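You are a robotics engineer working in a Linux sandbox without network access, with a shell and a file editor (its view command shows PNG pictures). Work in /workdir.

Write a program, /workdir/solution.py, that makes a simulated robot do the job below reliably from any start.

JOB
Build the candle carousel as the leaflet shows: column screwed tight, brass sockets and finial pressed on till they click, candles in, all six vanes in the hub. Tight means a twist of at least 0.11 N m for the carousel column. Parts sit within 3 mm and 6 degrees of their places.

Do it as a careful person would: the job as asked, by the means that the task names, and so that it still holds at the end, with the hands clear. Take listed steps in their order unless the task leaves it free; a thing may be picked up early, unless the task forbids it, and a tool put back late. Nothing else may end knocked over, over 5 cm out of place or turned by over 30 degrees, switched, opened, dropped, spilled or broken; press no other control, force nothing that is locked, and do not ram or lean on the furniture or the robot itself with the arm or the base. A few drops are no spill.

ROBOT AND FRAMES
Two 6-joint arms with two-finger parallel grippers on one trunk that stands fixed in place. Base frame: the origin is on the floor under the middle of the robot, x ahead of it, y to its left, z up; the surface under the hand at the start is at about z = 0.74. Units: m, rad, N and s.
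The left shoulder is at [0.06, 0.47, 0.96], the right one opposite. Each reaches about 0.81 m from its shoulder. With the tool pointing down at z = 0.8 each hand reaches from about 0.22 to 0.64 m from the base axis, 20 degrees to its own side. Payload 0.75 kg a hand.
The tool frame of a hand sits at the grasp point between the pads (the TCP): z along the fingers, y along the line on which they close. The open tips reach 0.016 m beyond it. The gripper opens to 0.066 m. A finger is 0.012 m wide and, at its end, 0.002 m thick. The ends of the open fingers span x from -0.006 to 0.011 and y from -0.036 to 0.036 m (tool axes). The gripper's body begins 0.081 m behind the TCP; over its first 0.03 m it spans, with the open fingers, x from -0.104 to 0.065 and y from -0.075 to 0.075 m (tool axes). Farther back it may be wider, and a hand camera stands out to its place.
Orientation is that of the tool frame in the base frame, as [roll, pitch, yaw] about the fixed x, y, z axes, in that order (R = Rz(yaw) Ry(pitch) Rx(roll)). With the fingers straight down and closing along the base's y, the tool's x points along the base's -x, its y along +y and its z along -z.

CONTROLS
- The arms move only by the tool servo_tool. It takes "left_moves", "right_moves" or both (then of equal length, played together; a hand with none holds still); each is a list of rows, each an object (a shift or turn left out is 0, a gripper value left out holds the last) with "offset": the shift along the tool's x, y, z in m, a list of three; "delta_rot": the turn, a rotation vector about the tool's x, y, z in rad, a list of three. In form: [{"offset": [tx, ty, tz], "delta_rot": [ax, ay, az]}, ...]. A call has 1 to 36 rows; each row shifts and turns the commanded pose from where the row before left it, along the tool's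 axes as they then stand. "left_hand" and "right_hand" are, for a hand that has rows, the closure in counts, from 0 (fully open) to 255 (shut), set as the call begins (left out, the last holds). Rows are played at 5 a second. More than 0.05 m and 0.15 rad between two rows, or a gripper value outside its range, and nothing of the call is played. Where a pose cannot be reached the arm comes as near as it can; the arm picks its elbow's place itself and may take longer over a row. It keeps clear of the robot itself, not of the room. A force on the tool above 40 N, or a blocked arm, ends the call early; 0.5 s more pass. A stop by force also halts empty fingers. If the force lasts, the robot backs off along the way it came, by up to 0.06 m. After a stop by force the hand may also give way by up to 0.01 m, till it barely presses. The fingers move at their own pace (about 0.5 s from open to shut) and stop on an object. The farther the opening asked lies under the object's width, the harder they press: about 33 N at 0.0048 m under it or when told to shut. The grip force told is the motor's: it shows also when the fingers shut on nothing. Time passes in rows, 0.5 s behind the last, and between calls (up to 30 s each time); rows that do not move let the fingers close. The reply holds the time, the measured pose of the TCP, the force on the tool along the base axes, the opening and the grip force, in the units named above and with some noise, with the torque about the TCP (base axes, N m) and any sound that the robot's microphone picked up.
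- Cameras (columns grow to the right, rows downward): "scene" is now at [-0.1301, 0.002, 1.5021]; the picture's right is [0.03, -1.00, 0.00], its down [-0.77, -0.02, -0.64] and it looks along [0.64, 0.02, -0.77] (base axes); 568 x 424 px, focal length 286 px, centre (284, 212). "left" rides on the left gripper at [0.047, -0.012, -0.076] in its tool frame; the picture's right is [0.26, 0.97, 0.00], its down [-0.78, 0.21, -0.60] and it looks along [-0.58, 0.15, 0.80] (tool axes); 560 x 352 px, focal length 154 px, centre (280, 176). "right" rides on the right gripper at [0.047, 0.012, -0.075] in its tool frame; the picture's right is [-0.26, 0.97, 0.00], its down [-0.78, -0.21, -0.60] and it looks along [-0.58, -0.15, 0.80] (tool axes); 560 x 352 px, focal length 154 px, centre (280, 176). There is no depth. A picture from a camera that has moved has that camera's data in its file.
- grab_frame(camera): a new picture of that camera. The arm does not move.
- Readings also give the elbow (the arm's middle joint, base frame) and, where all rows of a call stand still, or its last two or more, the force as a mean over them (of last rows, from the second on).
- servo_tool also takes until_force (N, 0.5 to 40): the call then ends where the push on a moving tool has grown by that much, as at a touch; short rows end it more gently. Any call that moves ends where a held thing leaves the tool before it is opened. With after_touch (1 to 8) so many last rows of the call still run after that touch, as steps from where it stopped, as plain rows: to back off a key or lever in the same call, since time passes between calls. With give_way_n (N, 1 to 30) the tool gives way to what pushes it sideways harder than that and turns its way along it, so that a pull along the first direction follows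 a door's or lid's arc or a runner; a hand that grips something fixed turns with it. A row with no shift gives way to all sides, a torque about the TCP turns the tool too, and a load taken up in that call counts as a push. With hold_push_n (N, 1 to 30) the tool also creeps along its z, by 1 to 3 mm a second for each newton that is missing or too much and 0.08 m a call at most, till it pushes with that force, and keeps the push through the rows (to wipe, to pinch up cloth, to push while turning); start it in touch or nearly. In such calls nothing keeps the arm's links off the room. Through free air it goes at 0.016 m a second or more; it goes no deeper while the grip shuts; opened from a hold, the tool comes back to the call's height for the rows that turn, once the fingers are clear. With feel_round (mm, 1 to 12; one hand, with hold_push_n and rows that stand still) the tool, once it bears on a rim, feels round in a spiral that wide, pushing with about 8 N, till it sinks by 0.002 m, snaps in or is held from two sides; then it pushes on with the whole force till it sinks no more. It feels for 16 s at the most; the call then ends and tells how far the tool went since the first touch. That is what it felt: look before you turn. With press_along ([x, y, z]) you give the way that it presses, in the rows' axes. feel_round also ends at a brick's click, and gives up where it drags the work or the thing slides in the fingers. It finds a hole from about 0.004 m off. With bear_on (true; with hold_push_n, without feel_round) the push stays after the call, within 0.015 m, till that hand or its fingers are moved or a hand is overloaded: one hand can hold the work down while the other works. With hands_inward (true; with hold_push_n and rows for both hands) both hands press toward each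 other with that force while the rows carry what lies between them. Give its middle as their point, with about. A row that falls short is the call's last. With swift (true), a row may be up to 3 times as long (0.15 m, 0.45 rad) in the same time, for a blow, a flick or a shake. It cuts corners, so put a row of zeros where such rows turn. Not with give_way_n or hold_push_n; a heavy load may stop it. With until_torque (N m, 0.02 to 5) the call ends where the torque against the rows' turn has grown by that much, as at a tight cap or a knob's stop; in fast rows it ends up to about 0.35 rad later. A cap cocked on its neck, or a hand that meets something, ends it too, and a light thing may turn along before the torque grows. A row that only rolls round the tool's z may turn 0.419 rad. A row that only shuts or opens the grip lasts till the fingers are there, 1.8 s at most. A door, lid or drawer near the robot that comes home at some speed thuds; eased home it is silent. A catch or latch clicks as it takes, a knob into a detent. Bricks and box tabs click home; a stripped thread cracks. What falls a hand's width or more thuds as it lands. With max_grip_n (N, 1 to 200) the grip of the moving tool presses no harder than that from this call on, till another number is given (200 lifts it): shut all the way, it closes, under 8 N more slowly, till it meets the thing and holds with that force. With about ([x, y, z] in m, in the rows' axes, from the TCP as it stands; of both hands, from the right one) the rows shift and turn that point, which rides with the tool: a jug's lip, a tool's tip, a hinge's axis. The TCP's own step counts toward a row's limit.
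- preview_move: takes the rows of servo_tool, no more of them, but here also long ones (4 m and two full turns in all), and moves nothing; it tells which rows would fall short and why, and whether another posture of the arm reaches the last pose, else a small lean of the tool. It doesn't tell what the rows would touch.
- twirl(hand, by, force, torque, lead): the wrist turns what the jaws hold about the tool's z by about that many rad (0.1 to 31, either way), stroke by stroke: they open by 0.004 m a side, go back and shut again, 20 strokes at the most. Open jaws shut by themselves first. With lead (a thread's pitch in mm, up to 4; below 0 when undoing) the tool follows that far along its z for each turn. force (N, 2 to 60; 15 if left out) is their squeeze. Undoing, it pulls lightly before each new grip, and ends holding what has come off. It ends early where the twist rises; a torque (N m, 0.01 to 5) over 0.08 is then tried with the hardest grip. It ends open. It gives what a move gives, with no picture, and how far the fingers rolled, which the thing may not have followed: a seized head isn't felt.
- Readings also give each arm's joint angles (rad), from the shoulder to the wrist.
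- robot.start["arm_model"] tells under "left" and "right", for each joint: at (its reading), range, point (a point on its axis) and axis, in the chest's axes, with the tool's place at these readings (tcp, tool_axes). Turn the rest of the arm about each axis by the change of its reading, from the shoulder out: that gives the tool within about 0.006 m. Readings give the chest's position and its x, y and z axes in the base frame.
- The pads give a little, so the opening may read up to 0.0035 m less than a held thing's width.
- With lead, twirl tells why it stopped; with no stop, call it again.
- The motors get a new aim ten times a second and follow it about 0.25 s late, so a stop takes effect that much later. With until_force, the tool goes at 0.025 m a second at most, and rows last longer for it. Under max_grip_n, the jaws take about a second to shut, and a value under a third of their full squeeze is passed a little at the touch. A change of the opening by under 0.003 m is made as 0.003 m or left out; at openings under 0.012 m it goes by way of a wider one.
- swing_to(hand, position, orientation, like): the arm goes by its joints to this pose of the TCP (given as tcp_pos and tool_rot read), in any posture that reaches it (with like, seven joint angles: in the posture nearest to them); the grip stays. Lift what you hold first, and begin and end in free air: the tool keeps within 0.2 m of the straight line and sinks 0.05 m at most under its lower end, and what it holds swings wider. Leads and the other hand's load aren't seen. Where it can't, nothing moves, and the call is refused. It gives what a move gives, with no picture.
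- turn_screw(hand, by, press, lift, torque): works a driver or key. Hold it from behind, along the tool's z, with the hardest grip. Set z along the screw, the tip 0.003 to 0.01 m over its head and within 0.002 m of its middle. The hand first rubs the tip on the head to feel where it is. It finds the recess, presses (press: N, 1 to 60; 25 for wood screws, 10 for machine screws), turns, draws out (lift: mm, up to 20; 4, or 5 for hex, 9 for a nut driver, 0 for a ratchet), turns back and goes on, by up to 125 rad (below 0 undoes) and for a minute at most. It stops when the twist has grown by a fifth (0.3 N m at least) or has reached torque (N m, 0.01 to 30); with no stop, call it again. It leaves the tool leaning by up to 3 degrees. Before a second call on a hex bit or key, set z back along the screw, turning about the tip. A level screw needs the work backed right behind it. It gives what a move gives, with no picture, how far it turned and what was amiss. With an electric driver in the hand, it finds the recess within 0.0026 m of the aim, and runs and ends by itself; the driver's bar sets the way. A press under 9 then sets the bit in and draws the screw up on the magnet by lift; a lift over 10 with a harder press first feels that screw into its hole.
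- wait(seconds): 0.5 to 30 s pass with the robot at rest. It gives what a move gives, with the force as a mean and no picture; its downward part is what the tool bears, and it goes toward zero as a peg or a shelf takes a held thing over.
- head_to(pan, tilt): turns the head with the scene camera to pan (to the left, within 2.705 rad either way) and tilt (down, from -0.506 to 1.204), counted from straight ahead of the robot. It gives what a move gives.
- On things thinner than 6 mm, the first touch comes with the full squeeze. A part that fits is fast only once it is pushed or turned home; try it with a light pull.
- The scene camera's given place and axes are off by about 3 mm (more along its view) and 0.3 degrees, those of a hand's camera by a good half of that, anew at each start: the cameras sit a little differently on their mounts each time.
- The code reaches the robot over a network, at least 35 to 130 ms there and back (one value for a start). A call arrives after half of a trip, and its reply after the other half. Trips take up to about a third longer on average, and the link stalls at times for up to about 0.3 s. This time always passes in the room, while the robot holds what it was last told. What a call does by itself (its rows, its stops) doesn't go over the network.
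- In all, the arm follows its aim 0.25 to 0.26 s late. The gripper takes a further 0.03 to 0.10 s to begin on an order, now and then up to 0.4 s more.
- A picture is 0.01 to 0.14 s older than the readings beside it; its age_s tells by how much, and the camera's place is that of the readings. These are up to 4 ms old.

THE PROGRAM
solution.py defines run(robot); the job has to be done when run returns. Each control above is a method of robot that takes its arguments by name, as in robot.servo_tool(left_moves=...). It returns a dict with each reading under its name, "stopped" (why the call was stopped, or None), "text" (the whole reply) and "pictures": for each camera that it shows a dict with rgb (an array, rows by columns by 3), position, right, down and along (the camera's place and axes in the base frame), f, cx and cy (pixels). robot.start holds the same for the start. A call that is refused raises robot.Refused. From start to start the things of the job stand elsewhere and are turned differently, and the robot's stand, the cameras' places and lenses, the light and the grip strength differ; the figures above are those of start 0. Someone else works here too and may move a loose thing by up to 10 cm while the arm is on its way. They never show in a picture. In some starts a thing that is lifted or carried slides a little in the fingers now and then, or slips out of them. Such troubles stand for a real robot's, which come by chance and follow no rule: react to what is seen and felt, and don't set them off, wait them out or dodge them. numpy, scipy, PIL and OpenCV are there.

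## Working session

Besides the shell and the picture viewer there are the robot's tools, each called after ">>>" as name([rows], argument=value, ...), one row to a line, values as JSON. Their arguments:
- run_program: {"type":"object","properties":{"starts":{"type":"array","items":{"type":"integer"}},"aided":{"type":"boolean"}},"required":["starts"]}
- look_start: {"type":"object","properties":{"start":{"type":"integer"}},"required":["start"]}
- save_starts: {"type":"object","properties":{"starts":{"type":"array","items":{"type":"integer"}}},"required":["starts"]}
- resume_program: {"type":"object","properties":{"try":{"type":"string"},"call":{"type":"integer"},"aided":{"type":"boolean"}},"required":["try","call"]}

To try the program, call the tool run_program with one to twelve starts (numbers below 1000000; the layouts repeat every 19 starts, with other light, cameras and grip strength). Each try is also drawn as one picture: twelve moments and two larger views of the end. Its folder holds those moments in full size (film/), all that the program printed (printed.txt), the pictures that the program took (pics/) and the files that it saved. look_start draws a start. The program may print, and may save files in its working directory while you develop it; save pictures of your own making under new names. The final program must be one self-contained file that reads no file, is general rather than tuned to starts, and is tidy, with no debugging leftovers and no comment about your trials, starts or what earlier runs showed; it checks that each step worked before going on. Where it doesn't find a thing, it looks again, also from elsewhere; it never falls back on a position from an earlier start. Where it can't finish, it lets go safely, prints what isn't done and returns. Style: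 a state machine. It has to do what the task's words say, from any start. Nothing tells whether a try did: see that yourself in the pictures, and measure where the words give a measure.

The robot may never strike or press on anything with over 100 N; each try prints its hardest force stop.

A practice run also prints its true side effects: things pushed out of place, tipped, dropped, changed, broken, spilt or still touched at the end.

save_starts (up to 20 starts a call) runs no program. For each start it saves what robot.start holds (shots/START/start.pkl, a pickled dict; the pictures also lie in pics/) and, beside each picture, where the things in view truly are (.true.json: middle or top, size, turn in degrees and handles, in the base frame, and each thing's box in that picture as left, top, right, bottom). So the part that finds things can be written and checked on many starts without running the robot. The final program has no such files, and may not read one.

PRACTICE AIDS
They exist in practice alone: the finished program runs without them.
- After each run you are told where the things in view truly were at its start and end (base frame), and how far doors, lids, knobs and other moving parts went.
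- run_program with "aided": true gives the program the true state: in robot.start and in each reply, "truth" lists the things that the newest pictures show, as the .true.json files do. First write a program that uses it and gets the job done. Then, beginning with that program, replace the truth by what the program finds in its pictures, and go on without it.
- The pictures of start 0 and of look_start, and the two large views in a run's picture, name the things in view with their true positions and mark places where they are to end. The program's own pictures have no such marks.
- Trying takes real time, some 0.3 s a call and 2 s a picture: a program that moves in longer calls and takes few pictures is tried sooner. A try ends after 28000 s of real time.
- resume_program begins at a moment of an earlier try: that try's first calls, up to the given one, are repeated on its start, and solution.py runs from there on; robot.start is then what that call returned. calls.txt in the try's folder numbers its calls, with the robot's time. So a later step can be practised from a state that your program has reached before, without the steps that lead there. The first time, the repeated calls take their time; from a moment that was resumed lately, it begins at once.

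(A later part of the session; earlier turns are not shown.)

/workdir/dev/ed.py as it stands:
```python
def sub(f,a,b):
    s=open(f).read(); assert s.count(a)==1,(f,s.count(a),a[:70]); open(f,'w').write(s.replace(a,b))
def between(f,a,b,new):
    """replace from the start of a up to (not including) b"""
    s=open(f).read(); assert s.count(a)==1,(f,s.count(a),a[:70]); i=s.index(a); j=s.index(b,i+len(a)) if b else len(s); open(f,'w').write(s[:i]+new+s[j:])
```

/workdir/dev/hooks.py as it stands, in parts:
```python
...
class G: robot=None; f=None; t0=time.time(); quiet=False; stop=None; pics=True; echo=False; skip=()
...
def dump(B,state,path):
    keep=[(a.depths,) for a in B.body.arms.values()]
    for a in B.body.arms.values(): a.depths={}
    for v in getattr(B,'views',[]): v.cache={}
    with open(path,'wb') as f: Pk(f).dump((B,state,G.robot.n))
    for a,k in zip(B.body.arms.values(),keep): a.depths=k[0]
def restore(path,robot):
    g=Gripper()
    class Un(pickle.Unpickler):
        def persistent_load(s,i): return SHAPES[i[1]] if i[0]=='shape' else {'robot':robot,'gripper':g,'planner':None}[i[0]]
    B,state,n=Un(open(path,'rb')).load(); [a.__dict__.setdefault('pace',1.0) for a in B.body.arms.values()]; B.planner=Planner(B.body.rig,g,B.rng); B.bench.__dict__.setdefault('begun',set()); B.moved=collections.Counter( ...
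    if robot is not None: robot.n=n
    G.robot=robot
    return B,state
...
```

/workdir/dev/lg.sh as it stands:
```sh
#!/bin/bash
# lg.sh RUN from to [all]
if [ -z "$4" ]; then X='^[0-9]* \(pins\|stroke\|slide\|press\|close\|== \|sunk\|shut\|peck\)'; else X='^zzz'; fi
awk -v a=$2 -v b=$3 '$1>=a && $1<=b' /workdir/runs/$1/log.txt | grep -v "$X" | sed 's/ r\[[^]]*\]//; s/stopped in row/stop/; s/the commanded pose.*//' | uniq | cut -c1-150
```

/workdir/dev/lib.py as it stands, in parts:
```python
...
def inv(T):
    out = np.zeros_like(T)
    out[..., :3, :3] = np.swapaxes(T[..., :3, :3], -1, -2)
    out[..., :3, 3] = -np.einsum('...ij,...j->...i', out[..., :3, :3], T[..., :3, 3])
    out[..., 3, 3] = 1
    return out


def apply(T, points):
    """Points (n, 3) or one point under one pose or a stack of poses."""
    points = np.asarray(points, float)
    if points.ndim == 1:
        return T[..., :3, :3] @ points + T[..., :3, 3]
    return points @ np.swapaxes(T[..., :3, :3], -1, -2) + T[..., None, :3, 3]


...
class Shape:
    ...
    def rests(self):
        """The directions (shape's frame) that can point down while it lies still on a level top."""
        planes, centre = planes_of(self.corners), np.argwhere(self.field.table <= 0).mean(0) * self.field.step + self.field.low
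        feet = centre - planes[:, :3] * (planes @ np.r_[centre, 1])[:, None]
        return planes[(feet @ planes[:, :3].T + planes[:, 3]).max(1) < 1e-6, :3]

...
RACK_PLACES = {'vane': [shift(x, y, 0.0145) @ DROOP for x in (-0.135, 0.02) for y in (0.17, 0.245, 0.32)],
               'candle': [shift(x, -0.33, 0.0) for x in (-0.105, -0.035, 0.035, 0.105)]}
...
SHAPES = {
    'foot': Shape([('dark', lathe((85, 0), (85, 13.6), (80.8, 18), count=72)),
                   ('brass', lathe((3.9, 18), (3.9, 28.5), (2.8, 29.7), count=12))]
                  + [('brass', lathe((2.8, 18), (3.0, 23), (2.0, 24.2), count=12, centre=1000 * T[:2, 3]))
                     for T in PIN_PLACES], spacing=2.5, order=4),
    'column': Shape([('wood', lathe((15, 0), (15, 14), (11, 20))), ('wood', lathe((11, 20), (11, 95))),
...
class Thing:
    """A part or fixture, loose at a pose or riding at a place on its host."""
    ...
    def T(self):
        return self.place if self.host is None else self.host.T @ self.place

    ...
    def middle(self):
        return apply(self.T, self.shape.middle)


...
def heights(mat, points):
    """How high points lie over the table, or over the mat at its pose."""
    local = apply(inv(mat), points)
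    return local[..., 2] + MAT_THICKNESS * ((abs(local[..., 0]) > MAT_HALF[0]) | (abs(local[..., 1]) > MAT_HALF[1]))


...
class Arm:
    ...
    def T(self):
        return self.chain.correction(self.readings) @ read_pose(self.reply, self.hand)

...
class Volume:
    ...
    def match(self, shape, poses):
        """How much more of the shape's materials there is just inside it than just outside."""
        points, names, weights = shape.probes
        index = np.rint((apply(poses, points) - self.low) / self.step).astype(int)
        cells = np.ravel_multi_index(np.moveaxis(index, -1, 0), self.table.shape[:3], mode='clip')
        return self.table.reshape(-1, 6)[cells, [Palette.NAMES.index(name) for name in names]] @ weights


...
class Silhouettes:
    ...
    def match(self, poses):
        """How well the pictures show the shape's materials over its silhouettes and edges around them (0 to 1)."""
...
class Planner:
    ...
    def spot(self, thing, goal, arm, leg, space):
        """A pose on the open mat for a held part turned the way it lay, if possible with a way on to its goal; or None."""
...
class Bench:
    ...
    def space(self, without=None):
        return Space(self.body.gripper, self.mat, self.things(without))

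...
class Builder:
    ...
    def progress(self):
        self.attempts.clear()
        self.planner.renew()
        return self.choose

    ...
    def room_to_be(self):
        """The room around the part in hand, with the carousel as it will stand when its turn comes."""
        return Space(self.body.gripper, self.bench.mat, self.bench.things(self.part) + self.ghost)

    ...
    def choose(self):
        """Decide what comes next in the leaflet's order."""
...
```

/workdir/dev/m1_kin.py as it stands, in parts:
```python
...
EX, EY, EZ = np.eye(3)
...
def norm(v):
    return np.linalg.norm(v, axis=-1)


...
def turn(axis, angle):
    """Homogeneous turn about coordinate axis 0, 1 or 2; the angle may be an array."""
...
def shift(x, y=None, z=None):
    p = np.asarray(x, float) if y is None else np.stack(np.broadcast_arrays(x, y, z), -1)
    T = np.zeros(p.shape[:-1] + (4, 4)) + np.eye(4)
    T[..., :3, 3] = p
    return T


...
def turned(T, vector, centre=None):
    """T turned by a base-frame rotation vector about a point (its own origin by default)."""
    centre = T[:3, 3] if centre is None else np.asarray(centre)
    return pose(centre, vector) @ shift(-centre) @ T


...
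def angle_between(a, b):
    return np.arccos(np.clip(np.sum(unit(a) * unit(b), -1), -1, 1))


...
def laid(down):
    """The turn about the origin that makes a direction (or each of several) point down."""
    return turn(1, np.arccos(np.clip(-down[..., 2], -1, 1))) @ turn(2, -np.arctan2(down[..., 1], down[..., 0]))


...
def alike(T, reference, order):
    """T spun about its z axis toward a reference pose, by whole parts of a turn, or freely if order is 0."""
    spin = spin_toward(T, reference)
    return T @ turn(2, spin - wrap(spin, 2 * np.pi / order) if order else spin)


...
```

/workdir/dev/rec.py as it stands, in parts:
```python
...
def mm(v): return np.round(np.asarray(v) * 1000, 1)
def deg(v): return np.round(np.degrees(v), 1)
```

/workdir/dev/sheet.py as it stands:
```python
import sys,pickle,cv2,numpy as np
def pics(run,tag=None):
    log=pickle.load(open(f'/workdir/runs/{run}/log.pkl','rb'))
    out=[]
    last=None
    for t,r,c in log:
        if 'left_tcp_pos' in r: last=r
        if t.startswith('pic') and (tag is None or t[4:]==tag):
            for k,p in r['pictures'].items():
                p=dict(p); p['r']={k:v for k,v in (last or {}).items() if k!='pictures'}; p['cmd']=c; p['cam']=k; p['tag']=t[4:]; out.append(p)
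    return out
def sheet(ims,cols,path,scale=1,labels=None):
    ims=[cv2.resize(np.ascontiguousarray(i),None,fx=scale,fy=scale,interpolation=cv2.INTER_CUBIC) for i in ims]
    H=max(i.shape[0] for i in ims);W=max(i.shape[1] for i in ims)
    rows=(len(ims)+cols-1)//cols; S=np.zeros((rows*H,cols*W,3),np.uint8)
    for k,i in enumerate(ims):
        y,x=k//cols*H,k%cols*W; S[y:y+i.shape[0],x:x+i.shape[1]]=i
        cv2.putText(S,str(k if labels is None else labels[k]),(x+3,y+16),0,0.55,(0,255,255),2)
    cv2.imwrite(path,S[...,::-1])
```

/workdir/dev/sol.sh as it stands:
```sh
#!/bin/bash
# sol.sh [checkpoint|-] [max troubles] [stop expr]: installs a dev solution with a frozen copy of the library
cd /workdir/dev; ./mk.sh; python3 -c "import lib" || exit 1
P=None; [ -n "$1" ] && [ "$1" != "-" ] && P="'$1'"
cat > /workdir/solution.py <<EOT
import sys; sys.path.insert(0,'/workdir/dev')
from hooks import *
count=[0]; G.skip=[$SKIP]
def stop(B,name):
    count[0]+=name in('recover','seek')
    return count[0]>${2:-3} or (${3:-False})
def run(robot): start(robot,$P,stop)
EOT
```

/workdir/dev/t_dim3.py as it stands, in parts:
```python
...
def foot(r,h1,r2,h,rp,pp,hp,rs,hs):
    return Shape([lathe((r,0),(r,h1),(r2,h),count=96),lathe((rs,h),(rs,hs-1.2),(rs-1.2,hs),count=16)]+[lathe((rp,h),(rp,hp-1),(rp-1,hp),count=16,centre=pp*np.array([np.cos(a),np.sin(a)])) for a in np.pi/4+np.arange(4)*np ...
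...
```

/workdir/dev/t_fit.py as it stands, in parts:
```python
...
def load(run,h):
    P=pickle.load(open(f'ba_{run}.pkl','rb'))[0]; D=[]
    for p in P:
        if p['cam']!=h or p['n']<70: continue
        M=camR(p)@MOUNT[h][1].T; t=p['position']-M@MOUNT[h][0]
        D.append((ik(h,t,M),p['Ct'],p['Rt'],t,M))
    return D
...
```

```bash
cd /workdir/dev; ./lg.sh 049_start65 170 222 all | cut -c1-170; echo; ./lg.sh 049_start71 1440 1501 all | cut -c1-170
```

```text
176 peck [1.2 0.5] [1. 0.8 1.5] tool [0.6 -0.2 1.1]
182 held 0.55 53 d[-0.1 -0.1 -0.1] w 20.6 TRUE d[3.9 3.4 0.6] tilt 1/2
182 depth 1.5 [-0.4 0.  0.5]
193 peck [-1. -0.8] [-0.2 -0.9 -1.7] tool [-0.3 0.6 -0.5]
199 held 0.55 53 d[-0.1 -0.1 -0.1] w 20.6 TRUE d[3.5 3.9 1. ] tilt 3/3
199 depth -1.7 [0.6 0. -0.7]
213 peck [-2.3 -0.5] [-2.7 -1.8 -5.3] tool [-1.6 0.3 -2.8]
215 sunk 6.2 [-3.69 -9.76 6.2 ]
215 == release column 571s
218 == check column 577s
222 check column 0.52 115 d[-1.7 -2.5 0.5] TRUE d[1.9 1.3 6.7] tilt 0/0
222 == choose column 581s
222 == screw column 581s

1442 held 0.52 32 d[0.  0. -0.3] w 15.0 
1442 built column 0.58 53 d[-0. -0.3 0.3] TRUE d[0.8 3.7 1.7] tilt 0/0
1442 audit finial False 0.13 167 d[1.1 -0.9 -0.2] 
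1453 peck [0. 0.] [0.2 -0. -4.7] tool [0.2 -0.2 -0. ]
1455 sunk 4.2 [-3.58 -4.26 2.16]
1455 == release finial 2985s
1458 == check finial 2991s
1462 check finial 0.6 109 d[0.1 -1.2 5.7] 
1462 == reseat finial 2994s
1469 reseat 7.8 0.9925833082723491 
1470 press 5 [0.7 -0.1 -3.1] [5.78 5.99 3.26] 8.2 0.2 
1471 press 10 [0.3 -0.1 -3.8] [7.3 7.65 8.16] 8.8 0.0 
1472 press 15 [0.2 -0.2 -4.1] [2.27 2.98 7.07] 8.8 0.0 
1473 press 20 [0.1 -0.3 -4.3] [2.  2.99 10.69] 8.8 0.0 
1474 press 24 [-0.5 -0.8 -5.6] [4.9  5.63 13.06] 10.2 0.2 
1475 press 28 [-1.4 -1. -7.2] [-1.58 -0.71 12.58] 10.5 0.5 
1476 press 31 [-1.1 -0.4 -8. ] [4.54 5.88 21.64] 10.9 0.4 
1477 press 34 [-1.2 -0.6 -8.5] [3.05 3.98 22.57] 11.6 0.2 
1478 press 37 [-1.3 -0.7 -8.7] [-2.16 -0.93 21.14] 11.6 0.3 
1479 press 40 [-1.2 -0.7 -9.3] [-4.22 -2.35 22.01] 11.9 0.4 
1482 == check finial 3052s
1486 check finial 0.66 110 d[0.5 -0.2 3.4] 
1486 == reseat finial 3057s
1491 reseat 7.8 0.9968957956400729 
1492 press 5 [0.7 0.3 -2.7] [-4.56 -5.  3.09] 8.2 0.8 
1493 press 10 [0.5 0. -4.5] [2.76 2.06 13.14] 10.2 0.9 
1494   [1494 servo_tool t=2329.4] heard: snap
1494 press 15 [0.4 -0.4 -6.3] [5.55 4.79 21.92] 11.2 0.6 snap
1497 == check finial 3083s
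1501 check finial 0.64 100 d[0.6 -1.5 4. ] snap 
1501 == choose finial 3088s
1501 == inspect finial 3088s
```

```bash
cd /workdir/dev; python3 - <<'EOF'
import re,glob,collections,numpy as np
for f in sorted(glob.glob('../runs/04[4-9]_start*/log.txt')):
    kind=None; seq=[]; out=collections.defaultdict(list)
    def flush():
        global seq
        if seq:
            s=[x for x in seq if x[3]]
            out[kind].append(f"{s[0][0]}:{s[0][1]:.0f}" +(f"w{s[0][2]:.0f}" if kind=='finial' else '') if s else f"NO({seq[-1][0]}:{seq[-1][1]:.0f}w{seq[-1][2]:.0f})")
        seq=[]
    for l in open(f):
        m=re.match(r'\d+ == (\w+) (\w+)',l)
        if m: flush(); kind=m[2]
        m=re.match(r'\d+ press (\d+) \[(.*?)\] \[(.*?)\] ([\d.]+) [\d.]+ ?(\w*)',l)
        if m:
            if int(m[1])==5: flush()
            seq.append((int(m[1]),float(m[3].split()[2]),float(m[4]),m[5]))
    print(f.split('/')[2],' '.join(out['socket']),'| fin',' '.join(out['finial']))
EOF
```

```text
044_start22 20:20 24:19 28:23 20:17 | fin NO(10:6w9) 28:13w11
044_start32 15:15 20:18 NO(24:33w17) NO(28:33w17) NO(28:31w17) NO(28:32w17) NO(28:32w17) NO(28:33w17) NO(28:33w17) NO(28:33w17) NO(28:32w17) NO(24:34w17) NO(28:33w17) NO(28:32w17) NO(28:33w17) NO(28:32w17) NO(28:35w17) NO(24:31w17) NO(28:33w17) NO(24:29w17) 24:30 20:16 | fin 10:14w10
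044_start35 20:18 20:17 24:18 24:19 | fin 15:16w10
044_start40 20:19 20:17 24:20 24:28 | fin 20:20w10
044_start43 24:18 24:22 20:17 NO(34:30w19) NO(28:32w19) NO(28:30w19) 20:14 | fin 15:16w11
044_start48 20:18 20:19 24:21 20:17 | fin 20:13w10
045_start36 24:21 24:19 24:21 20:15 | fin 20:15w10
045_start37 24:22 20:21 24:20 24:21 | fin 15:18w11
045_start38 20:18 24:20 24:18 24:19 | fin 15:15w10
045_start39 20:16 20:20 24:17 24:15 | fin 20:21w11
045_start42 20:19 20:16 24:21 24:20 | fin 10:11w10
045_start44 20:17 24:18 28:23 28:21 | fin 15:17w10
045_start45 20:18 20:18 24:20 24:24 | fin 28:21w10
047_start50  | fin 
048_start50 20:20 28:24 24:20 24:21 | fin 31:16w10
048_start54 20:18 24:19 24:18 24:22 | fin 20:21w10
048_start55 20:18 20:16 20:15 24:20 | fin 15:12w10
048_start58 20:16 20:16 24:19 24:15 | fin 
048_start61 24:22 20:16 20:16 24:19 | fin 20:19w10
048_start64 20:18 NO(31:31w19) 37:27 20:16 24:18 | fin 10:12w8
048_start69 20:21 20:19 20:19 24:19 | fin 5:6w8
049_start57 20:17 20:17 24:20 20:14 | fin 
049_start58 20:17 24:23 24:25 20:15 | fin 28:18w11
049_start60 15:14 24:21 20:17 20:18 | fin 15:15w10
049_start65 20:22 20:15 24:20 24:20 | fin 10:14w10
049_start66 20:19 24:21 24:21 24:19 | fin 15:18w11
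049_start68 20:18 24:21 20:17 28:22 | fin 28:15w10
049_start71 20:19 24:22 20:16 24:20 | fin NO(40:22w12) 15:22w11
049_start72 20:22 20:17 20:15 24:18 | fin 15:17w10
```

```bash
cd /workdir/dev; cat t_rest.py; cat m5_parts.py | sed -n 1,112p
```

```text
"""t_rest.py kinds n seed: plan every way of lying, offline"""
from hooks import *
import glob
class R: n=0; Refused=KeyError
G.pics=False; G.f=open('/dev/null','w')
kinds=sys.argv[1].split(','); N=int(sys.argv[2]); rng=np.random.default_rng(int(sys.argv[3]))
runs=sorted(glob.glob('/workdir/runs/04[45]_start*'))
for i in range(N):
    run=runs[rng.integers(len(runs))]; B,_=restore(sorted(glob.glob(run+'/s/*inspect.pkl'))[-1],R); be=B.bench; G.robot=R
    kind=kinds[i%len(kinds)]; sh=SHAPES[kind]; order=list(SLOTS)
    same=[s for s in be.parts if s.kind==kind]; slot=same[rng.integers(len(same))]
    be.built=[s for s in be.parts if s is be.foot or order.index(s.kind)<=order.index(kind) and s is not slot]; be.loose=[]
    sp=be.space(); tree=cKDTree(sp.points[sp.points[:,2]>be.mat.T[2,3]+.003][:,:2])
    tilts=np.round(np.degrees(np.arccos(-sh.rests[:,2]))); ok=[t for t in np.unique(tilts) if not (t==180 and kind in('finial','candle','column') or kind=='vane' and t==90)]
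    tilt=float(sys.argv[4]) if len(sys.argv)>4 else ok[rng.integers(len(ok))]; down=sh.rests[rng.choice(np.flatnonzero(tilts==tilt))]
    while True:
        T=be.mat.T@shift(rng.uniform(-.19,.2),rng.uniform(-.45,.45),0)@turn(2,rng.uniform(0,6.3))@laid(down[None])[0]
        P=apply(T,sh.skin); T=shift(0,0,-heights(be.mat.T,P).min())@T; L=apply(inv(be.mat.T),P); on=np.all(abs(L[:,:2])<MAT_HALF,1)
        if tree.query(P[:,:2])[0].min()>.01 and on.all()==on.any() and apply(inv(be.mat.T),apply(T,sh.middle))[0]>-.19: break
    p=Thing(kind,T); be.loose=[p]; B.searches=9; B.part=None; B.doubt=False; B.tight=True; B.attempts.clear(); B.seated={s:True for s in be.built}
    head=f"{run[-11:]} {kind} t{tilt:.0f} @{mm(apply(inv(be.mat.T),p.middle)[:2]).round()} dfoot {1000*norm((p.middle-be.foot.middle)[:2]):.0f}"; o=[]; t0=time.time()
    for n in range(10):
        try: st=B.choose()
        except Trouble as e:
            o.append('NOWAY')
            if o[-3:]==['NOWAY']*3: break
            continue
        leg=B.leg
        if leg.rough:
            sp_=B.planner.spot(p,B.slot.T,B.arm,leg,B.room_to_be()); p.place=p.place if sp_ is None else sp_; o.append('~'+'!'*(sp_ is None))
        elif leg.final: o.append(f'IN{leg.cost:.1f}'); break
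        else: p.place=leg.target; o.append(f'{leg.hand[0]}{leg.cost:.1f}>t{deg(angle_between(p.T[:3,2],EZ)):.0f}')
    print('ok  ' if o[-1][:2]=='IN' else 'FAIL',head,*o,f'{time.time()-t0:.0f}s',flush=True)

# ------------------------------------------------------------------- parts

def vane_blade():
    outline = [(36.3, 7.6), (92.5, 18.7), (99.3, 15.85), (103.7, 9.35)]
    flat = np.array([(x, side * y, z) for x, y in outline for side in (-1, 1) for z in (-1.45, 1.45)])
    return apply(shift(0, 0, 5.9) @ turn(0, np.radians(28.5)), flat)


TABLE_HEIGHT, MAT_THICKNESS, MAT_HALF = 0.74, 0.010, np.array([0.16, 0.39])
FOOT_HEIGHT, FOOT_RADIUS = 0.018, 0.081
PIN_PLACES = [pose((0.062 * np.cos(a), 0.062 * np.sin(a), FOOT_HEIGHT)) for a in np.pi / 4 + np.arange(4) * np.pi / 2]
VANE_PLACES = [turn(2, a) @ shift(0.01635, 0, 0.02) for a in np.arange(6) * np.pi / 3]
DROOP = turn(1, np.radians(3))
RACK_PLACES = {'vane': [shift(x, y, 0.0145) @ DROOP for x in (-0.135, 0.02) for y in (0.17, 0.245, 0.32)],
               'candle': [shift(x, -0.33, 0.0) for x in (-0.105, -0.035, 0.035, 0.105)]}
SLOTS = {'column': ('foot', [shift(0, 0, FOOT_HEIGHT)]), 'socket': ('foot', PIN_PLACES), 'candle': ('socket', [shift(0, 0, 0.0103)]),
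         'hub': ('column', [shift(0, 0, 0.14)]), 'vane': ('hub', [T @ DROOP for T in VANE_PLACES]),
         'finial': ('column', [shift(0, 0, 0.170)])}
VANE_SWEEP = lathe(*itertools.product((0.092, 0.107, 0.122), (0.01, 0.032)), count=160)
SQUARE = np.array([[1, 1, 0], [-1, 1, 0], [-1, -1, 0], [1, -1, 0]])

SHAPES = {
    'foot': Shape([('dark', lathe((85, 0), (85, 13.6), (80.8, 18), count=72)),
                   ('brass', lathe((3.9, 18), (3.9, 28.5), (2.8, 29.7), count=12))]
                  + [('brass', lathe((2.8, 18), (3.0, 23), (2.0, 24.2), count=12, centre=1000 * T[:2, 3]))
                     for T in PIN_PLACES], spacing=2.5, order=4),
    'column': Shape([('wood', lathe((15, 0), (15, 14), (11, 20))), ('wood', lathe((11, 20), (11, 95))),
                     ('wood', lathe((11, 95), (13.7, 102), (9, 110))), ('wood', lathe((9, 110), (9, 138))),
                     ('brass', lathe((8, 138), (8, 140))), (None, lathe((2.25, 140), (2.25, 179), (1, 180.3), count=12))],
                    [(ring(4, 0, 16), -EZ)], 2.0),
    'socket': Shape([('brass', lathe((9, 0), (9, 8))), ('brass', lathe((9, 7), (15, 9.3), (15, 10.3))),
                     ('brass', lathe((9.85, 10.3), (9.85, 24.9)))],
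                    [(ring(6.8, 24.9), EZ), (ring(3.1, 0, 16), -EZ)], 1.0),
    'candle': Shape([('red', lathe((6.5, 0), (6.5, 61), (1.8, 71), count=24)), (None, lathe((0.9, 71), (0.9, 79), count=6))]),
    'hub': Shape([('dark', lathe((27.55, 0), (27.55, 20), count=6, phase=np.pi / 6))],
                 [(apply(T, SQUARE * 0.0039) * 1000, EZ) for T in VANE_PLACES] + [(ring(2.2, 20, 16), EZ)], 1.2, order=6),
    'vane': Shape([('cream', vane_blade()), ('wood', box((-4.4, 39.7), (-4.9, 4.9), (0, 11.5))),
                   ('wood', box((-4, 4), (-4, 4), (-13, 0)))], order=1),
    'finial': Shape([('brass', lathe((7.6, 0), (7.6, 15.3), (6.15, 19), (2.35, 24), (0.4, 26)))],
                    [(ring(3.2, 0, 16), -EZ)], 1.0),
    'mat': Shape([('green', box((-160, 160), (-390, 390), (-10, 0)))], spacing=8),
    'racks': Shape([('wood', box((x - 12.5, x + 12.5), (157.5, 332.5), (0, 14))) for x in (-135, 20)]
                   + [('wood', box((-125, 125), (-349, -311), (0, 16))), ('wood', lathe((3, 0), (3, 10), count=8, centre=(108, -151)))],
                   spacing=2.5),
    'leaflet': Shape([('cream', slabs((1.5, (0, 150), (-210, 210)), (261, (150,), (-210, 210))))], spacing=6),
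    'other kit': Shape([(None, box((72, 300), (430, 750), (-10, 0))), (None, box((130, 300), (445, 750), (0, 130)))], spacing=7),
    'trunk': Shape([(None, box((145, 175), (-700, 700), (760, 840)))], spacing=10),
}


class Thing:
    """A part or fixture, loose at a pose or riding at a place on its host."""

    def __init__(self, kind, place, host=None):
        self.kind, self.shape, self.place, self.host = kind, SHAPES[kind], place, host

    @property
    def T(self):
        return self.place if self.host is None else self.host.T @ self.place

    @property
    def middle(self):
        return apply(self.T, self.shape.middle)


def carousel(T):
    """The finished carousel on a foot at T, in the order of building."""
    parts = [Thing('foot', T)]
    for kind, (host_kind, places) in SLOTS.items():
        parts += [Thing(kind, place, host) for host in parts if host.kind == host_kind for place in places]
    return parts


def heights(mat, points):
    """How high points lie over the table, or over the mat at its pose."""
    local = apply(inv(mat), points)
    return local[..., 2] + MAT_THICKNESS * ((abs(local[..., 0]) > MAT_HALF[0]) | (abs(local[..., 1]) > MAT_HALF[1]))


class Space:
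    """The room around the things, as they stand at one moment."""

    def __init__(self, gripper, mat, things):
        self.gripper, self.mat = gripper, mat.T
        points = [apply(mat.T, mat.shape.points)] + [apply(t.T, t.shape.skin) for t in things if t is not mat]
        points += [apply(hub.T, VANE_SWEEP) for hub in {t.host for t in things if t.kind == 'vane' and t.host}]
        self.points = np.vstack(points).astype(np.float32)
        self.tall = self.points[self.points[:, 2] > self.mat[2, 3] + 0.06]

    def part_gap(self, shape, T):
        near = self.points[norm(self.points - apply(T, shape.middle).astype(np.float32)) < shape.radius + 0.03]
        return shape.field(apply(inv(T), near)).min(initial=0.03)

    def gaps(self, chain, postures, opening, load=None):
        """The least clearance of the arm, and of a load (shape, pose in the tool), at each posture."""
        outline = np.vstack(self.gripper.fingers(opening))
        for elbow, wrist, tool in zip(*chain.frames(postures)):
            local = (self.points - tool[:3, 3].astype(np.float32)) @ tool[:3, :3].astype(np.float32)
            local = local[(abs(local[:, 0] + 0.02) < 0.13) & (abs(local[:, 1]) < 0.11) & (abs(local[:, 2] + 0.1) < 0.16)]
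            local[:, 1] *= chain.side
            hand = np.minimum(self.gripper.finger_gap(local, opening), self.gripper.body(local))
            link = wrist[:3, 3] - elbow[:3, 3]
            along = np.clip((self.tall - elbow[:3, 3]) @ link / (link @ link), 0, 1)
            gap = min((hand + 0.035 * np.minimum(local[:, 2], 0)).min(initial=0.03),
                      norm(self.tall - elbow[:3, 3] - along[:, None] * link).min(initial=1) - Gripper.FOREARM - 0.01,
                      heights(self.mat, apply(tool, outline)).min() + 0.002,
                      heights(self.mat, apply(tool, self.gripper.bulk)).min() - 0.004)
            if load is not None:
                shape, T = load[0], tool @ load[1]
                gap = min(gap, self.part_gap(shape, T), heights(self.mat, apply(T, shape.corners)).min())
            yield gap
```

```bash
cd /workdir/dev; cat > t_lay.py <<'EOF'
from hooks import *
import glob
class R: n=0; Refused=KeyError
G.pics=False; G.f=open('/dev/null','w')
seen={}
for run in sorted(glob.glob('/workdir/runs/04[4-9]_start*')):
    ck=sorted(glob.glob(run+'/s/006*choose.pkl'))
    if ck: seen[int(run.split('start')[-1])%19]=ck[0]
im=np.full((700,1400,3),255,np.uint8); col={'hub':(0,0,0),'vane':(0,160,0),'column':(160,100,0),'socket':(255,0,0),'finial':(0,0,255),'candle':(255,0,255)}
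px=lambda P: np.c_[700-P[:,1]*1000,350-P[:,0]*1000].astype(np.int32)
for k,c in sorted(seen.items()):
    B,_=restore(c,R); be=B.bench; M=inv(be.mat.T); L=M@be.fixtures[-1].T
    print(k,mm(be.mat.T[:2,3]).round(),deg(np.arctan2(be.mat.T[1,0],be.mat.T[0,0])),'leaflet',mm(L[:2,3]).round(),deg(np.arctan2(L[1,0],L[0,0])))
    for t in be.loose: cv2.polylines(im,[cv2.convexHull(px(apply(M@t.T,t.shape.corners)))],True,col[t.kind],1)
    cv2.polylines(im,[px(apply(L,np.array([[0,-.21,0],[0,.21,0]])))],True,(128,128,128),1)
for sh in (be.mat.shape,SHAPES['racks']):
    for p in sh.pieces: cv2.polylines(im,[cv2.convexHull(px(p))],True,(0,200,200),2)
cv2.imwrite('/workdir/v/a.png',im[...,::-1]); pickle.dump(seen,open('data/layouts.pkl','wb'))
EOF
python3 t_lay.py
```

```text
0 [503. 125.] -0.4 leaflet [215. -68.] 7.3
1 [449. -27.] -0.7 leaflet [235. -38.] -10.3
2 [455.  43.] -0.3 leaflet [227.  70.] -5.4
3 [504.  19.] 0.9 leaflet [212. -32.] -8.4
4 [545. 177.] -0.4 leaflet [204.   1.] 0.1
5 [491.  32.] 0.3 leaflet [232.  50.] -10.0
6 [450. -88.] 0.1 leaflet [239.  11.] -4.1
7 [504.  33.] 0.6 leaflet [221. -19.] 1.1
8 [501. 140.] -0.7 leaflet [222. -61.] 2.2
9 [451. -74.] -0.5 leaflet [230.   2.] 1.2
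10 [439.  77.] 2.1 leaflet [248.  37.] 2.5
11 [442. -15.] 0.6 leaflet [222. -10.] 2.6
12 [494.  30.] 0.2 leaflet [226.   4.] -4.8
13 [499. 140.] -0.3 leaflet [225. -40.] 9.6
14 [448.  77.] -0.3 leaflet [224.  52.] -7.4
15 [448. 179.] -0.1 leaflet [202.  46.] -2.7
16 [441.  43.] 1.2 leaflet [212.  28.] -6.2
17 [456. -17.] 0.3 leaflet [220.  17.] 4.7
18 [445.  83.] 0.5 leaflet [235.  37.] -3.9
```

View /workdir/v/a.png

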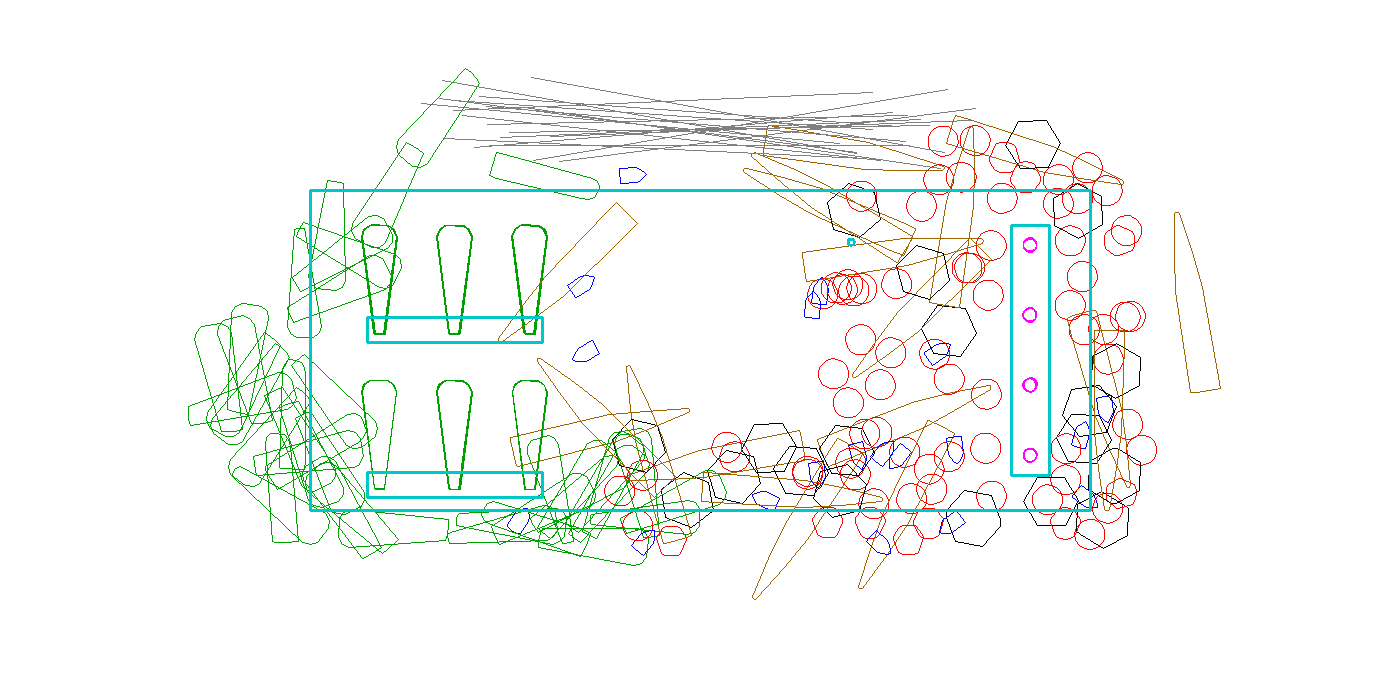

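```bash
cd /workdir/dev; cat > t_sim.py <<'EOF'
"""t_sim.py first step count: offline planning on synthetic layouts with noise, drops and co-worker moves"""
from hooks import *
class R: n=0; Refused=KeyError
G.pics=False; G.f=open('/dev/null','w')
LAY=pickle.load(open('data/layouts.pkl','rb'))
if not os.path.exists('data/pool.pkl'):
    pool=collections.defaultdict(list)
    for k,c in LAY.items():
        be=restore(c,R)[0].bench
        for t in be.loose: pool[t.kind].append(inv(be.mat.T)@t.T)
    pickle.dump(pool,open('data/pool.pkl','wb'))
POOL=pickle.load(open('data/pool.pkl','rb'))
racked=lambda kind,L: any(norm(L[:3,3]-T[:3,3])<.006 for T in RACK_PLACES.get(kind,[]))
def lay(be,p,down,xy,yaw,gap=.01):
    sh=p.shape; T=turn(2,yaw)@laid(down[None])[0]; T=be.mat.T@shift(*(xy-apply(T,sh.middle)[:2]),0)@T
    P=apply(T,sh.skin); T=shift(0,0,-heights(be.mat.T,P).min())@T; L=apply(inv(be.mat.T),P)
    pts=be.space(p).points; tree=cKDTree(pts[(pts[:,2]>be.mat.T[2,3]+.003)&(pts[:,2]<be.mat.T[2,3]+.06)|(abs(pts[:,2]-be.mat.T[2,3]+.005)<.004)&(heights(be.mat.T,pts)>.001)][:,:2])
    if tree.query(P[:,:2])[0].min()>gap and -.195<xy[0]<.215 and -.445<xy[1]<.49:
        p.place=T; return True
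def sim(seed):
    rng=np.random.default_rng(seed); B,_=restore(LAY[seed%19],R); G.robot=R; be=B.bench; M=inv(be.mat.T); o=[]; t0=time.time()
    B.planner.draw=seed*1000
    if seed>=1000:
        free=[p for p in be.loose if not racked(p.kind,M@p.T)]; be.loose=[p for p in be.loose if p not in free]
        for p in sorted(free,key=lambda p:-p.shape.radius):
            pool=[L for L in POOL[p.kind] if not racked(p.kind,L)]
            while True:
                L=pool[rng.integers(len(pool))]; down=p.shape.rests[np.argmin(p.shape.rests@L[2,:3])]
                if lay(be,p,down,apply(L,p.shape.middle)[:2]+rng.uniform(-.02,.02,2),rng.uniform(0,6.3)): break
            be.loose.append(p)
    def tumble(p,xy,spread):
        tilts=np.round(np.degrees(np.arccos(-p.shape.rests[:,2]))); ok=[t for t in np.unique(tilts) if not (t in(0,180) and p.kind in('finial','candle','column') or p.kind=='vane' and t==90)]
        for k in range(300):
            down=p.shape.rests[rng.choice(np.flatnonzero(tilts==ok[rng.integers(len(ok))]))]
            if lay(be,p,down,xy+rng.normal(0,spread*(1+k/50),2),rng.uniform(0,6.3),.002): return
    st=B.choose; shove=rng.integers(50); ok=False; B.searches=9
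    for n in range(400):
        B.attempts[st.__name__]+=1
        if B.attempts[st.__name__]>30 or time.time()-t0>400: break
        p,leg=B.part,B.leg
        if st==B.screw: B.tight=True; st=B.progress()
        elif st==B.inspect: ok=True; break
        elif st==B.approach:
            shove-=1
            if shove==0 and p is not be.foot and not racked(p.kind,M@p.T):
                down=p.shape.rests[np.argmin(p.shape.rests@p.T[2,:3])]; xy=apply(M,p.middle)[:2]
                for k in range(50):
                    a=rng.uniform(0,6.3)
                    if lay(be,p,down,xy+rng.uniform(.04,.1)*np.array([np.cos(a),np.sin(a)]),rng.uniform(0,6.3)): break
                o.append(f'[shoved {p.kind[:2]}]'); st=B.choose; continue
            o.append(f"{p.kind[:2]}{'~' if leg.rough else ''}{'^' if B.ghost else '' if leg.final or leg.rough else '>'}")
            target=leg.target
            if leg.rough:
                target=B.planner.spot(p,B.slot.T,B.arm,leg,B.room_to_be())
                if target is None: target=p.T; o[-1]+='!'
            if rng.random()<.03 and p is not be.foot:
                f=rng.choice([0,rng.random(),1]); tumble(p,apply(M,(1-f)*p.middle+f*apply(target,p.shape.middle))[:2],.03)
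                be.loose.remove(p); be.loose.append(Thing(p.kind,p.T)); o.append(f'[drop t{deg(angle_between(p.T[:3,2],EZ)):.0f}]'); st=B.choose
            elif leg.final and p is not be.foot:
                be.loose.remove(p); be.built.append(B.slot); B.seated[B.slot]=True; st=B.progress()
                if p.kind=='hub': B.slot.place=alike(B.slot.place,inv(B.slot.host.T)@target,0)@turn(2,rng.normal(0,.03))
            else:
                p.place=turned(shift(*rng.normal(0,.0015,2),0)@target,[0,0,rng.normal(0,.02)],apply(target,p.shape.middle)); B.moved[p]+=1
                if p is not be.foot: be.loose.remove(p); be.loose.insert(0,p)
                B.sited|=p is be.foot; st=B.progress() if p is be.foot or B.ghost and not leg.rough else B.choose
        else:
            if st==B.choose_site and B.model: o.append('RESITE')
            try: st=st()
            except Trouble as e:
                o.append('NOWAY'); st=B.choose
                if o[-4:]==['NOWAY']*4: break
    p=B.part; end='' if ok else f" END {p.kind} @{mm(apply(M,p.middle)[:2]).round()} t{deg(angle_between(p.T[:3,2],EZ)):.0f} dfoot {1000*norm((p.middle-be.foot.middle)[:2]):.0f}"
    if not ok: dump(B,'choose',f'/tmp/fail_{seed}.pkl')
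    print('ok  ' if ok else 'FAIL',seed,f'{time.time()-t0:.0f}s',len(o),' '.join(o if not ok or len(o)>38 else [x for x in o if x[0] in'[RN' or '!' in x]),end,flush=True)
if __name__=='__main__':
    G.echo=len(sys.argv)==2
    for seed in ([int(sys.argv[1])] if G.echo else range(int(sys.argv[1]),10**6,int(sys.argv[2]))[:int(sys.argv[3])]): sim(seed)
EOF
grep -n "^def turned" -A4 m1_kin.py; timeout 200 python3 t_sim.py 1000 1 1; (python3 t_sim.py 1001 2 25 > /tmp/s1.txt 2>&1 &); (python3 t_sim.py 1002 2 25 > /tmp/s0.txt 2>&1 &); sleep 330; cat /tmp/s0.txt /tmp/s1.txt
```

```text
79:def turned(T, vector, centre=None):
80-    """T turned by a base-frame rotation vector about a point (its own origin by default)."""
81-    centre = T[:3, 3] if centre is None else np.asarray(centre)
82-    return pose(centre, vector) @ shift(-centre) @ T
83-
ok   1000 40s 33  
ok   1002 32s 34 [drop t30] [drop t36] 
ok   1004 17s 28  
ok   1006 47s 37 [drop t57] [drop t86] [drop t90] 
ok   1008 129s 45 hu^ fi^ fo co [drop t91] co so so> so so [drop t180] so> so> so so ca ca ca ca hu va> [drop t86] va> va> va va> va va> va va> va va> va va> va [drop t168] NOWAY NOWAY va~ va> va> va> va fi> fi 
ok   1010 30s 34 [shoved co] [drop t90] 
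ok   1012 34s 30 [shoved va] 
ok   1001 54s 33 [shoved so] 
ok   1003 32s 29  
ok   1005 29s 32 [shoved hu] 
ok   1007 41s 30 [shoved co] 
ok   1009 29s 27  
ok   1011 42s 34 [drop t30] [shoved va] 
ok   1013 28s 26  
ok   1015 28s 32 [drop t64] [shoved fi] 
```

```bash
sleep 570; cat /tmp/s0.txt /tmp/s1.txt | awk '$1=="FAIL" || $4>38 || /NOWAY|RESITE|!/'; cat /tmp/s0.txt /tmp/s1.txt | wc -l
```

```text
ok   1008 129s 45 hu^ fi^ fo co [drop t91] co so so> so so [drop t180] so> so> so so ca ca ca ca hu va> [drop t86] va> va> va va> va va> va va> va va> va va> va [drop t168] NOWAY NOWAY va~ va> va> va> va fi> fi 
ok   1014 70s 42 co^ hu^ fi~^! fo co so> so [drop t180] so> so> so so> so so> so so ca ca ca ca hu va> va va> va va> va va> va va> va va~ va> [drop t86] va> va> va fi~ fi> fi> fi> fi 
ok   1028 43s 35 fi~^! fi~^! [drop t90] 
FAIL 1030 51s 15 va~^ hu^ fo co so> so so> so so~ so> so NOWAY NOWAY NOWAY NOWAY  END socket @[ 132. -208.] t0 dfoot 301
ok   1034 44s 39 hu^ fo co so> so so> so so> so so> so ca> ca ca> ca ca> ca ca> ca hu [drop t90] hu> hu va va [drop t167] va va [drop t37] va va va~ va> va> va va~ va fi> fi 
ok   1036 177s 38 [shoved so] [drop t86] [drop t90] NOWAY 
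FAIL 1039 34s 7 va^ hu^ fo NOWAY NOWAY NOWAY NOWAY  END column @[ 195. -153.] t91 dfoot 304
FAIL 1049 28s 15 va^ [shoved va] va^ hu^ fo co so so> so so> so NOWAY NOWAY NOWAY NOWAY  END socket @[ 164. -222.] t0 dfoot 334
43
```

```bash
cd /workdir/dev; cat > t_far.py <<'EOF'
from t_sim import *
rows=[]
def row(be,t,k):
    lf=be.fixtures[-1]; P=apply(inv(lf.T)@t.T,t.shape.skin); d=np.hypot(np.maximum(-P[:,0],0),np.maximum(abs(P[:,1])-.21,0)).min()
    return (round(min(norm(t.middle[:2]-[.06,s*.47]) for s in(-1,1)),3),round(norm(t.middle[:2]),3),round(d,3),t.kind,k,mm(t.middle[:2]).round().tolist())
for k,c in LAY.items():
    be=restore(c,R)[0].bench
    rows+=[row(be,t,k) for t in be.loose+[be.foot]]
for r in sorted(rows)[::-1][:10]: print(*r)
print()
for r in sorted(rows,key=lambda r:-r[1])[:6]: print(*r)
print()
for r in sorted(rows,key=lambda r:r[2])[:10]: print(*r)
import glob
for f in sorted(glob.glob('/tmp/fail_*.pkl')):
    B=restore(f,R)[0]; print(f,*row(B.bench,B.part,int(f[10:14])%19))
EOF
python3 t_far.py; cat /tmp/s0.txt /tmp/s1.txt | grep FAIL;  cat /tmp/s0.txt /tmp/s1.txt | wc -l
```

```text
0.706 0.601 0.023 socket 15 [601.0, 17.0]
0.699 0.76 0.022 finial 4 [720.0, 242.0]
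0.696 0.792 0.029 vane 7 [734.0, 297.0]
0.692 0.65 0.024 column 12 [643.0, -98.0]
0.684 0.561 0.149 finial 0 [561.0, 4.0]
0.684 0.559 0.164 socket 13 [559.0, -2.0]
0.672 0.707 0.041 socket 7 [677.0, -204.0]
0.672 0.559 0.075 foot 3 [558.0, 20.0]
0.668 0.666 0.15 candle 4 [648.0, -154.0]
0.663 0.56 0.08 foot 7 [560.0, 33.0]

0.588 0.833 0.143 vane 4 [645.0, 528.0]
0.557 0.799 0.191 vane 13 [616.0, 510.0]
0.696 0.792 0.029 vane 7 [734.0, 297.0]
0.585 0.763 0.045 column 9 [642.0, -412.0]
0.699 0.76 0.022 finial 4 [720.0, 242.0]
0.6 0.752 0.238 socket 5 [652.0, -374.0]

0.649 0.668 0.004 column 1 [642.0, -184.0]
0.699 0.76 0.022 finial 4 [720.0, 242.0]
0.706 0.601 0.023 socket 15 [601.0, 17.0]
0.692 0.65 0.024 column 12 [643.0, -98.0]
0.65 0.681 0.025 socket 3 [651.0, -200.0]
0.696 0.792 0.029 vane 7 [734.0, 297.0]
0.662 0.605 0.034 column 2 [599.0, -84.0]
0.672 0.707 0.041 socket 7 [677.0, -204.0]
0.655 0.684 0.045 socket 16 [655.0, -196.0]
0.585 0.763 0.045 column 9 [642.0, -412.0]
/tmp/fail_1030.pkl 0.756 0.677 0.058 socket 4 [676.0, -32.0]
/tmp/fail_1039.pkl 0.781 0.693 0.026 column 13 [693.0, -13.0]
/tmp/fail_1049.pkl 0.774 0.709 0.028 socket 4 [708.0, -46.0]
FAIL 1030 51s 15 va~^ hu^ fo co so> so so> so so~ so> so NOWAY NOWAY NOWAY NOWAY  END socket @[ 132. -208.] t0 dfoot 301
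FAIL 1039 34s 7 va^ hu^ fo NOWAY NOWAY NOWAY NOWAY  END column @[ 195. -153.] t91 dfoot 304
FAIL 1049 28s 15 va^ [shoved va] va^ hu^ fo co so so> so so> so NOWAY NOWAY NOWAY NOWAY  END socket @[ 164. -222.] t0 dfoot 334
43
```

```bash
cd /workdir/dev; free -m; cat /sys/fs/cgroup/memory.max /sys/fs/cgroup/memory.peak 2>/dev/null; ps aux --sort=-rss | head -5 | cut -c1-200; cat ../runs/038_start35/printed.txt | tail -3; python3 - <<'EOF'
from ed import *
sub('t_sim.py',"and -.445<xy[1]<.49:","and -.445<xy[1]<.49 and min(norm(apply(T,sh.middle)[:2]-[.06,s*.47]) for s in(-1,1))<.71:")
EOF
```

```text
               total        used        free      shared  buff/cache   available
Mem:            3984         575        3242          13         443        3409
Swap:              0           0           0
USER       PID %CPU %MEM    VSZ   RSS TTY      STAT START   TIME COMMAND
root         1  0.6  0.3  67284 14456 ?        S<Ll Jan03   5:40 /process_api --firecracker-init --addr 0.0.0.0:2024 --max-ws-buffer-size 32768 --block-local-connections --log-vsock-port 5002 --contro
agent    10775  0.0  0.1   7112  4212 ?        R    11:28   0:00 ps aux --sort=-rss
```

```bash
cd /workdir/dev; pkill -f t_sim.py; rm -f /tmp/fail_*; mkdir -p bak/050; cp m*_*.py hooks.py bak/050/; ./sol.sh - 40 "G.robot.n>2500"; rm -rf /tmp/bg; mkdir /tmp/bg; cp -r *.py /tmp/bg/; ln -s /workdir/dev/data /tmp/bg/data; cd /tmp/bg; (sleep 600; nice timeout 2500 python3 t_sim.py 1100 1 200 > /tmp/s0.txt 2>&1) > /dev/null 2>&1 &
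```

```text
(no output)
```

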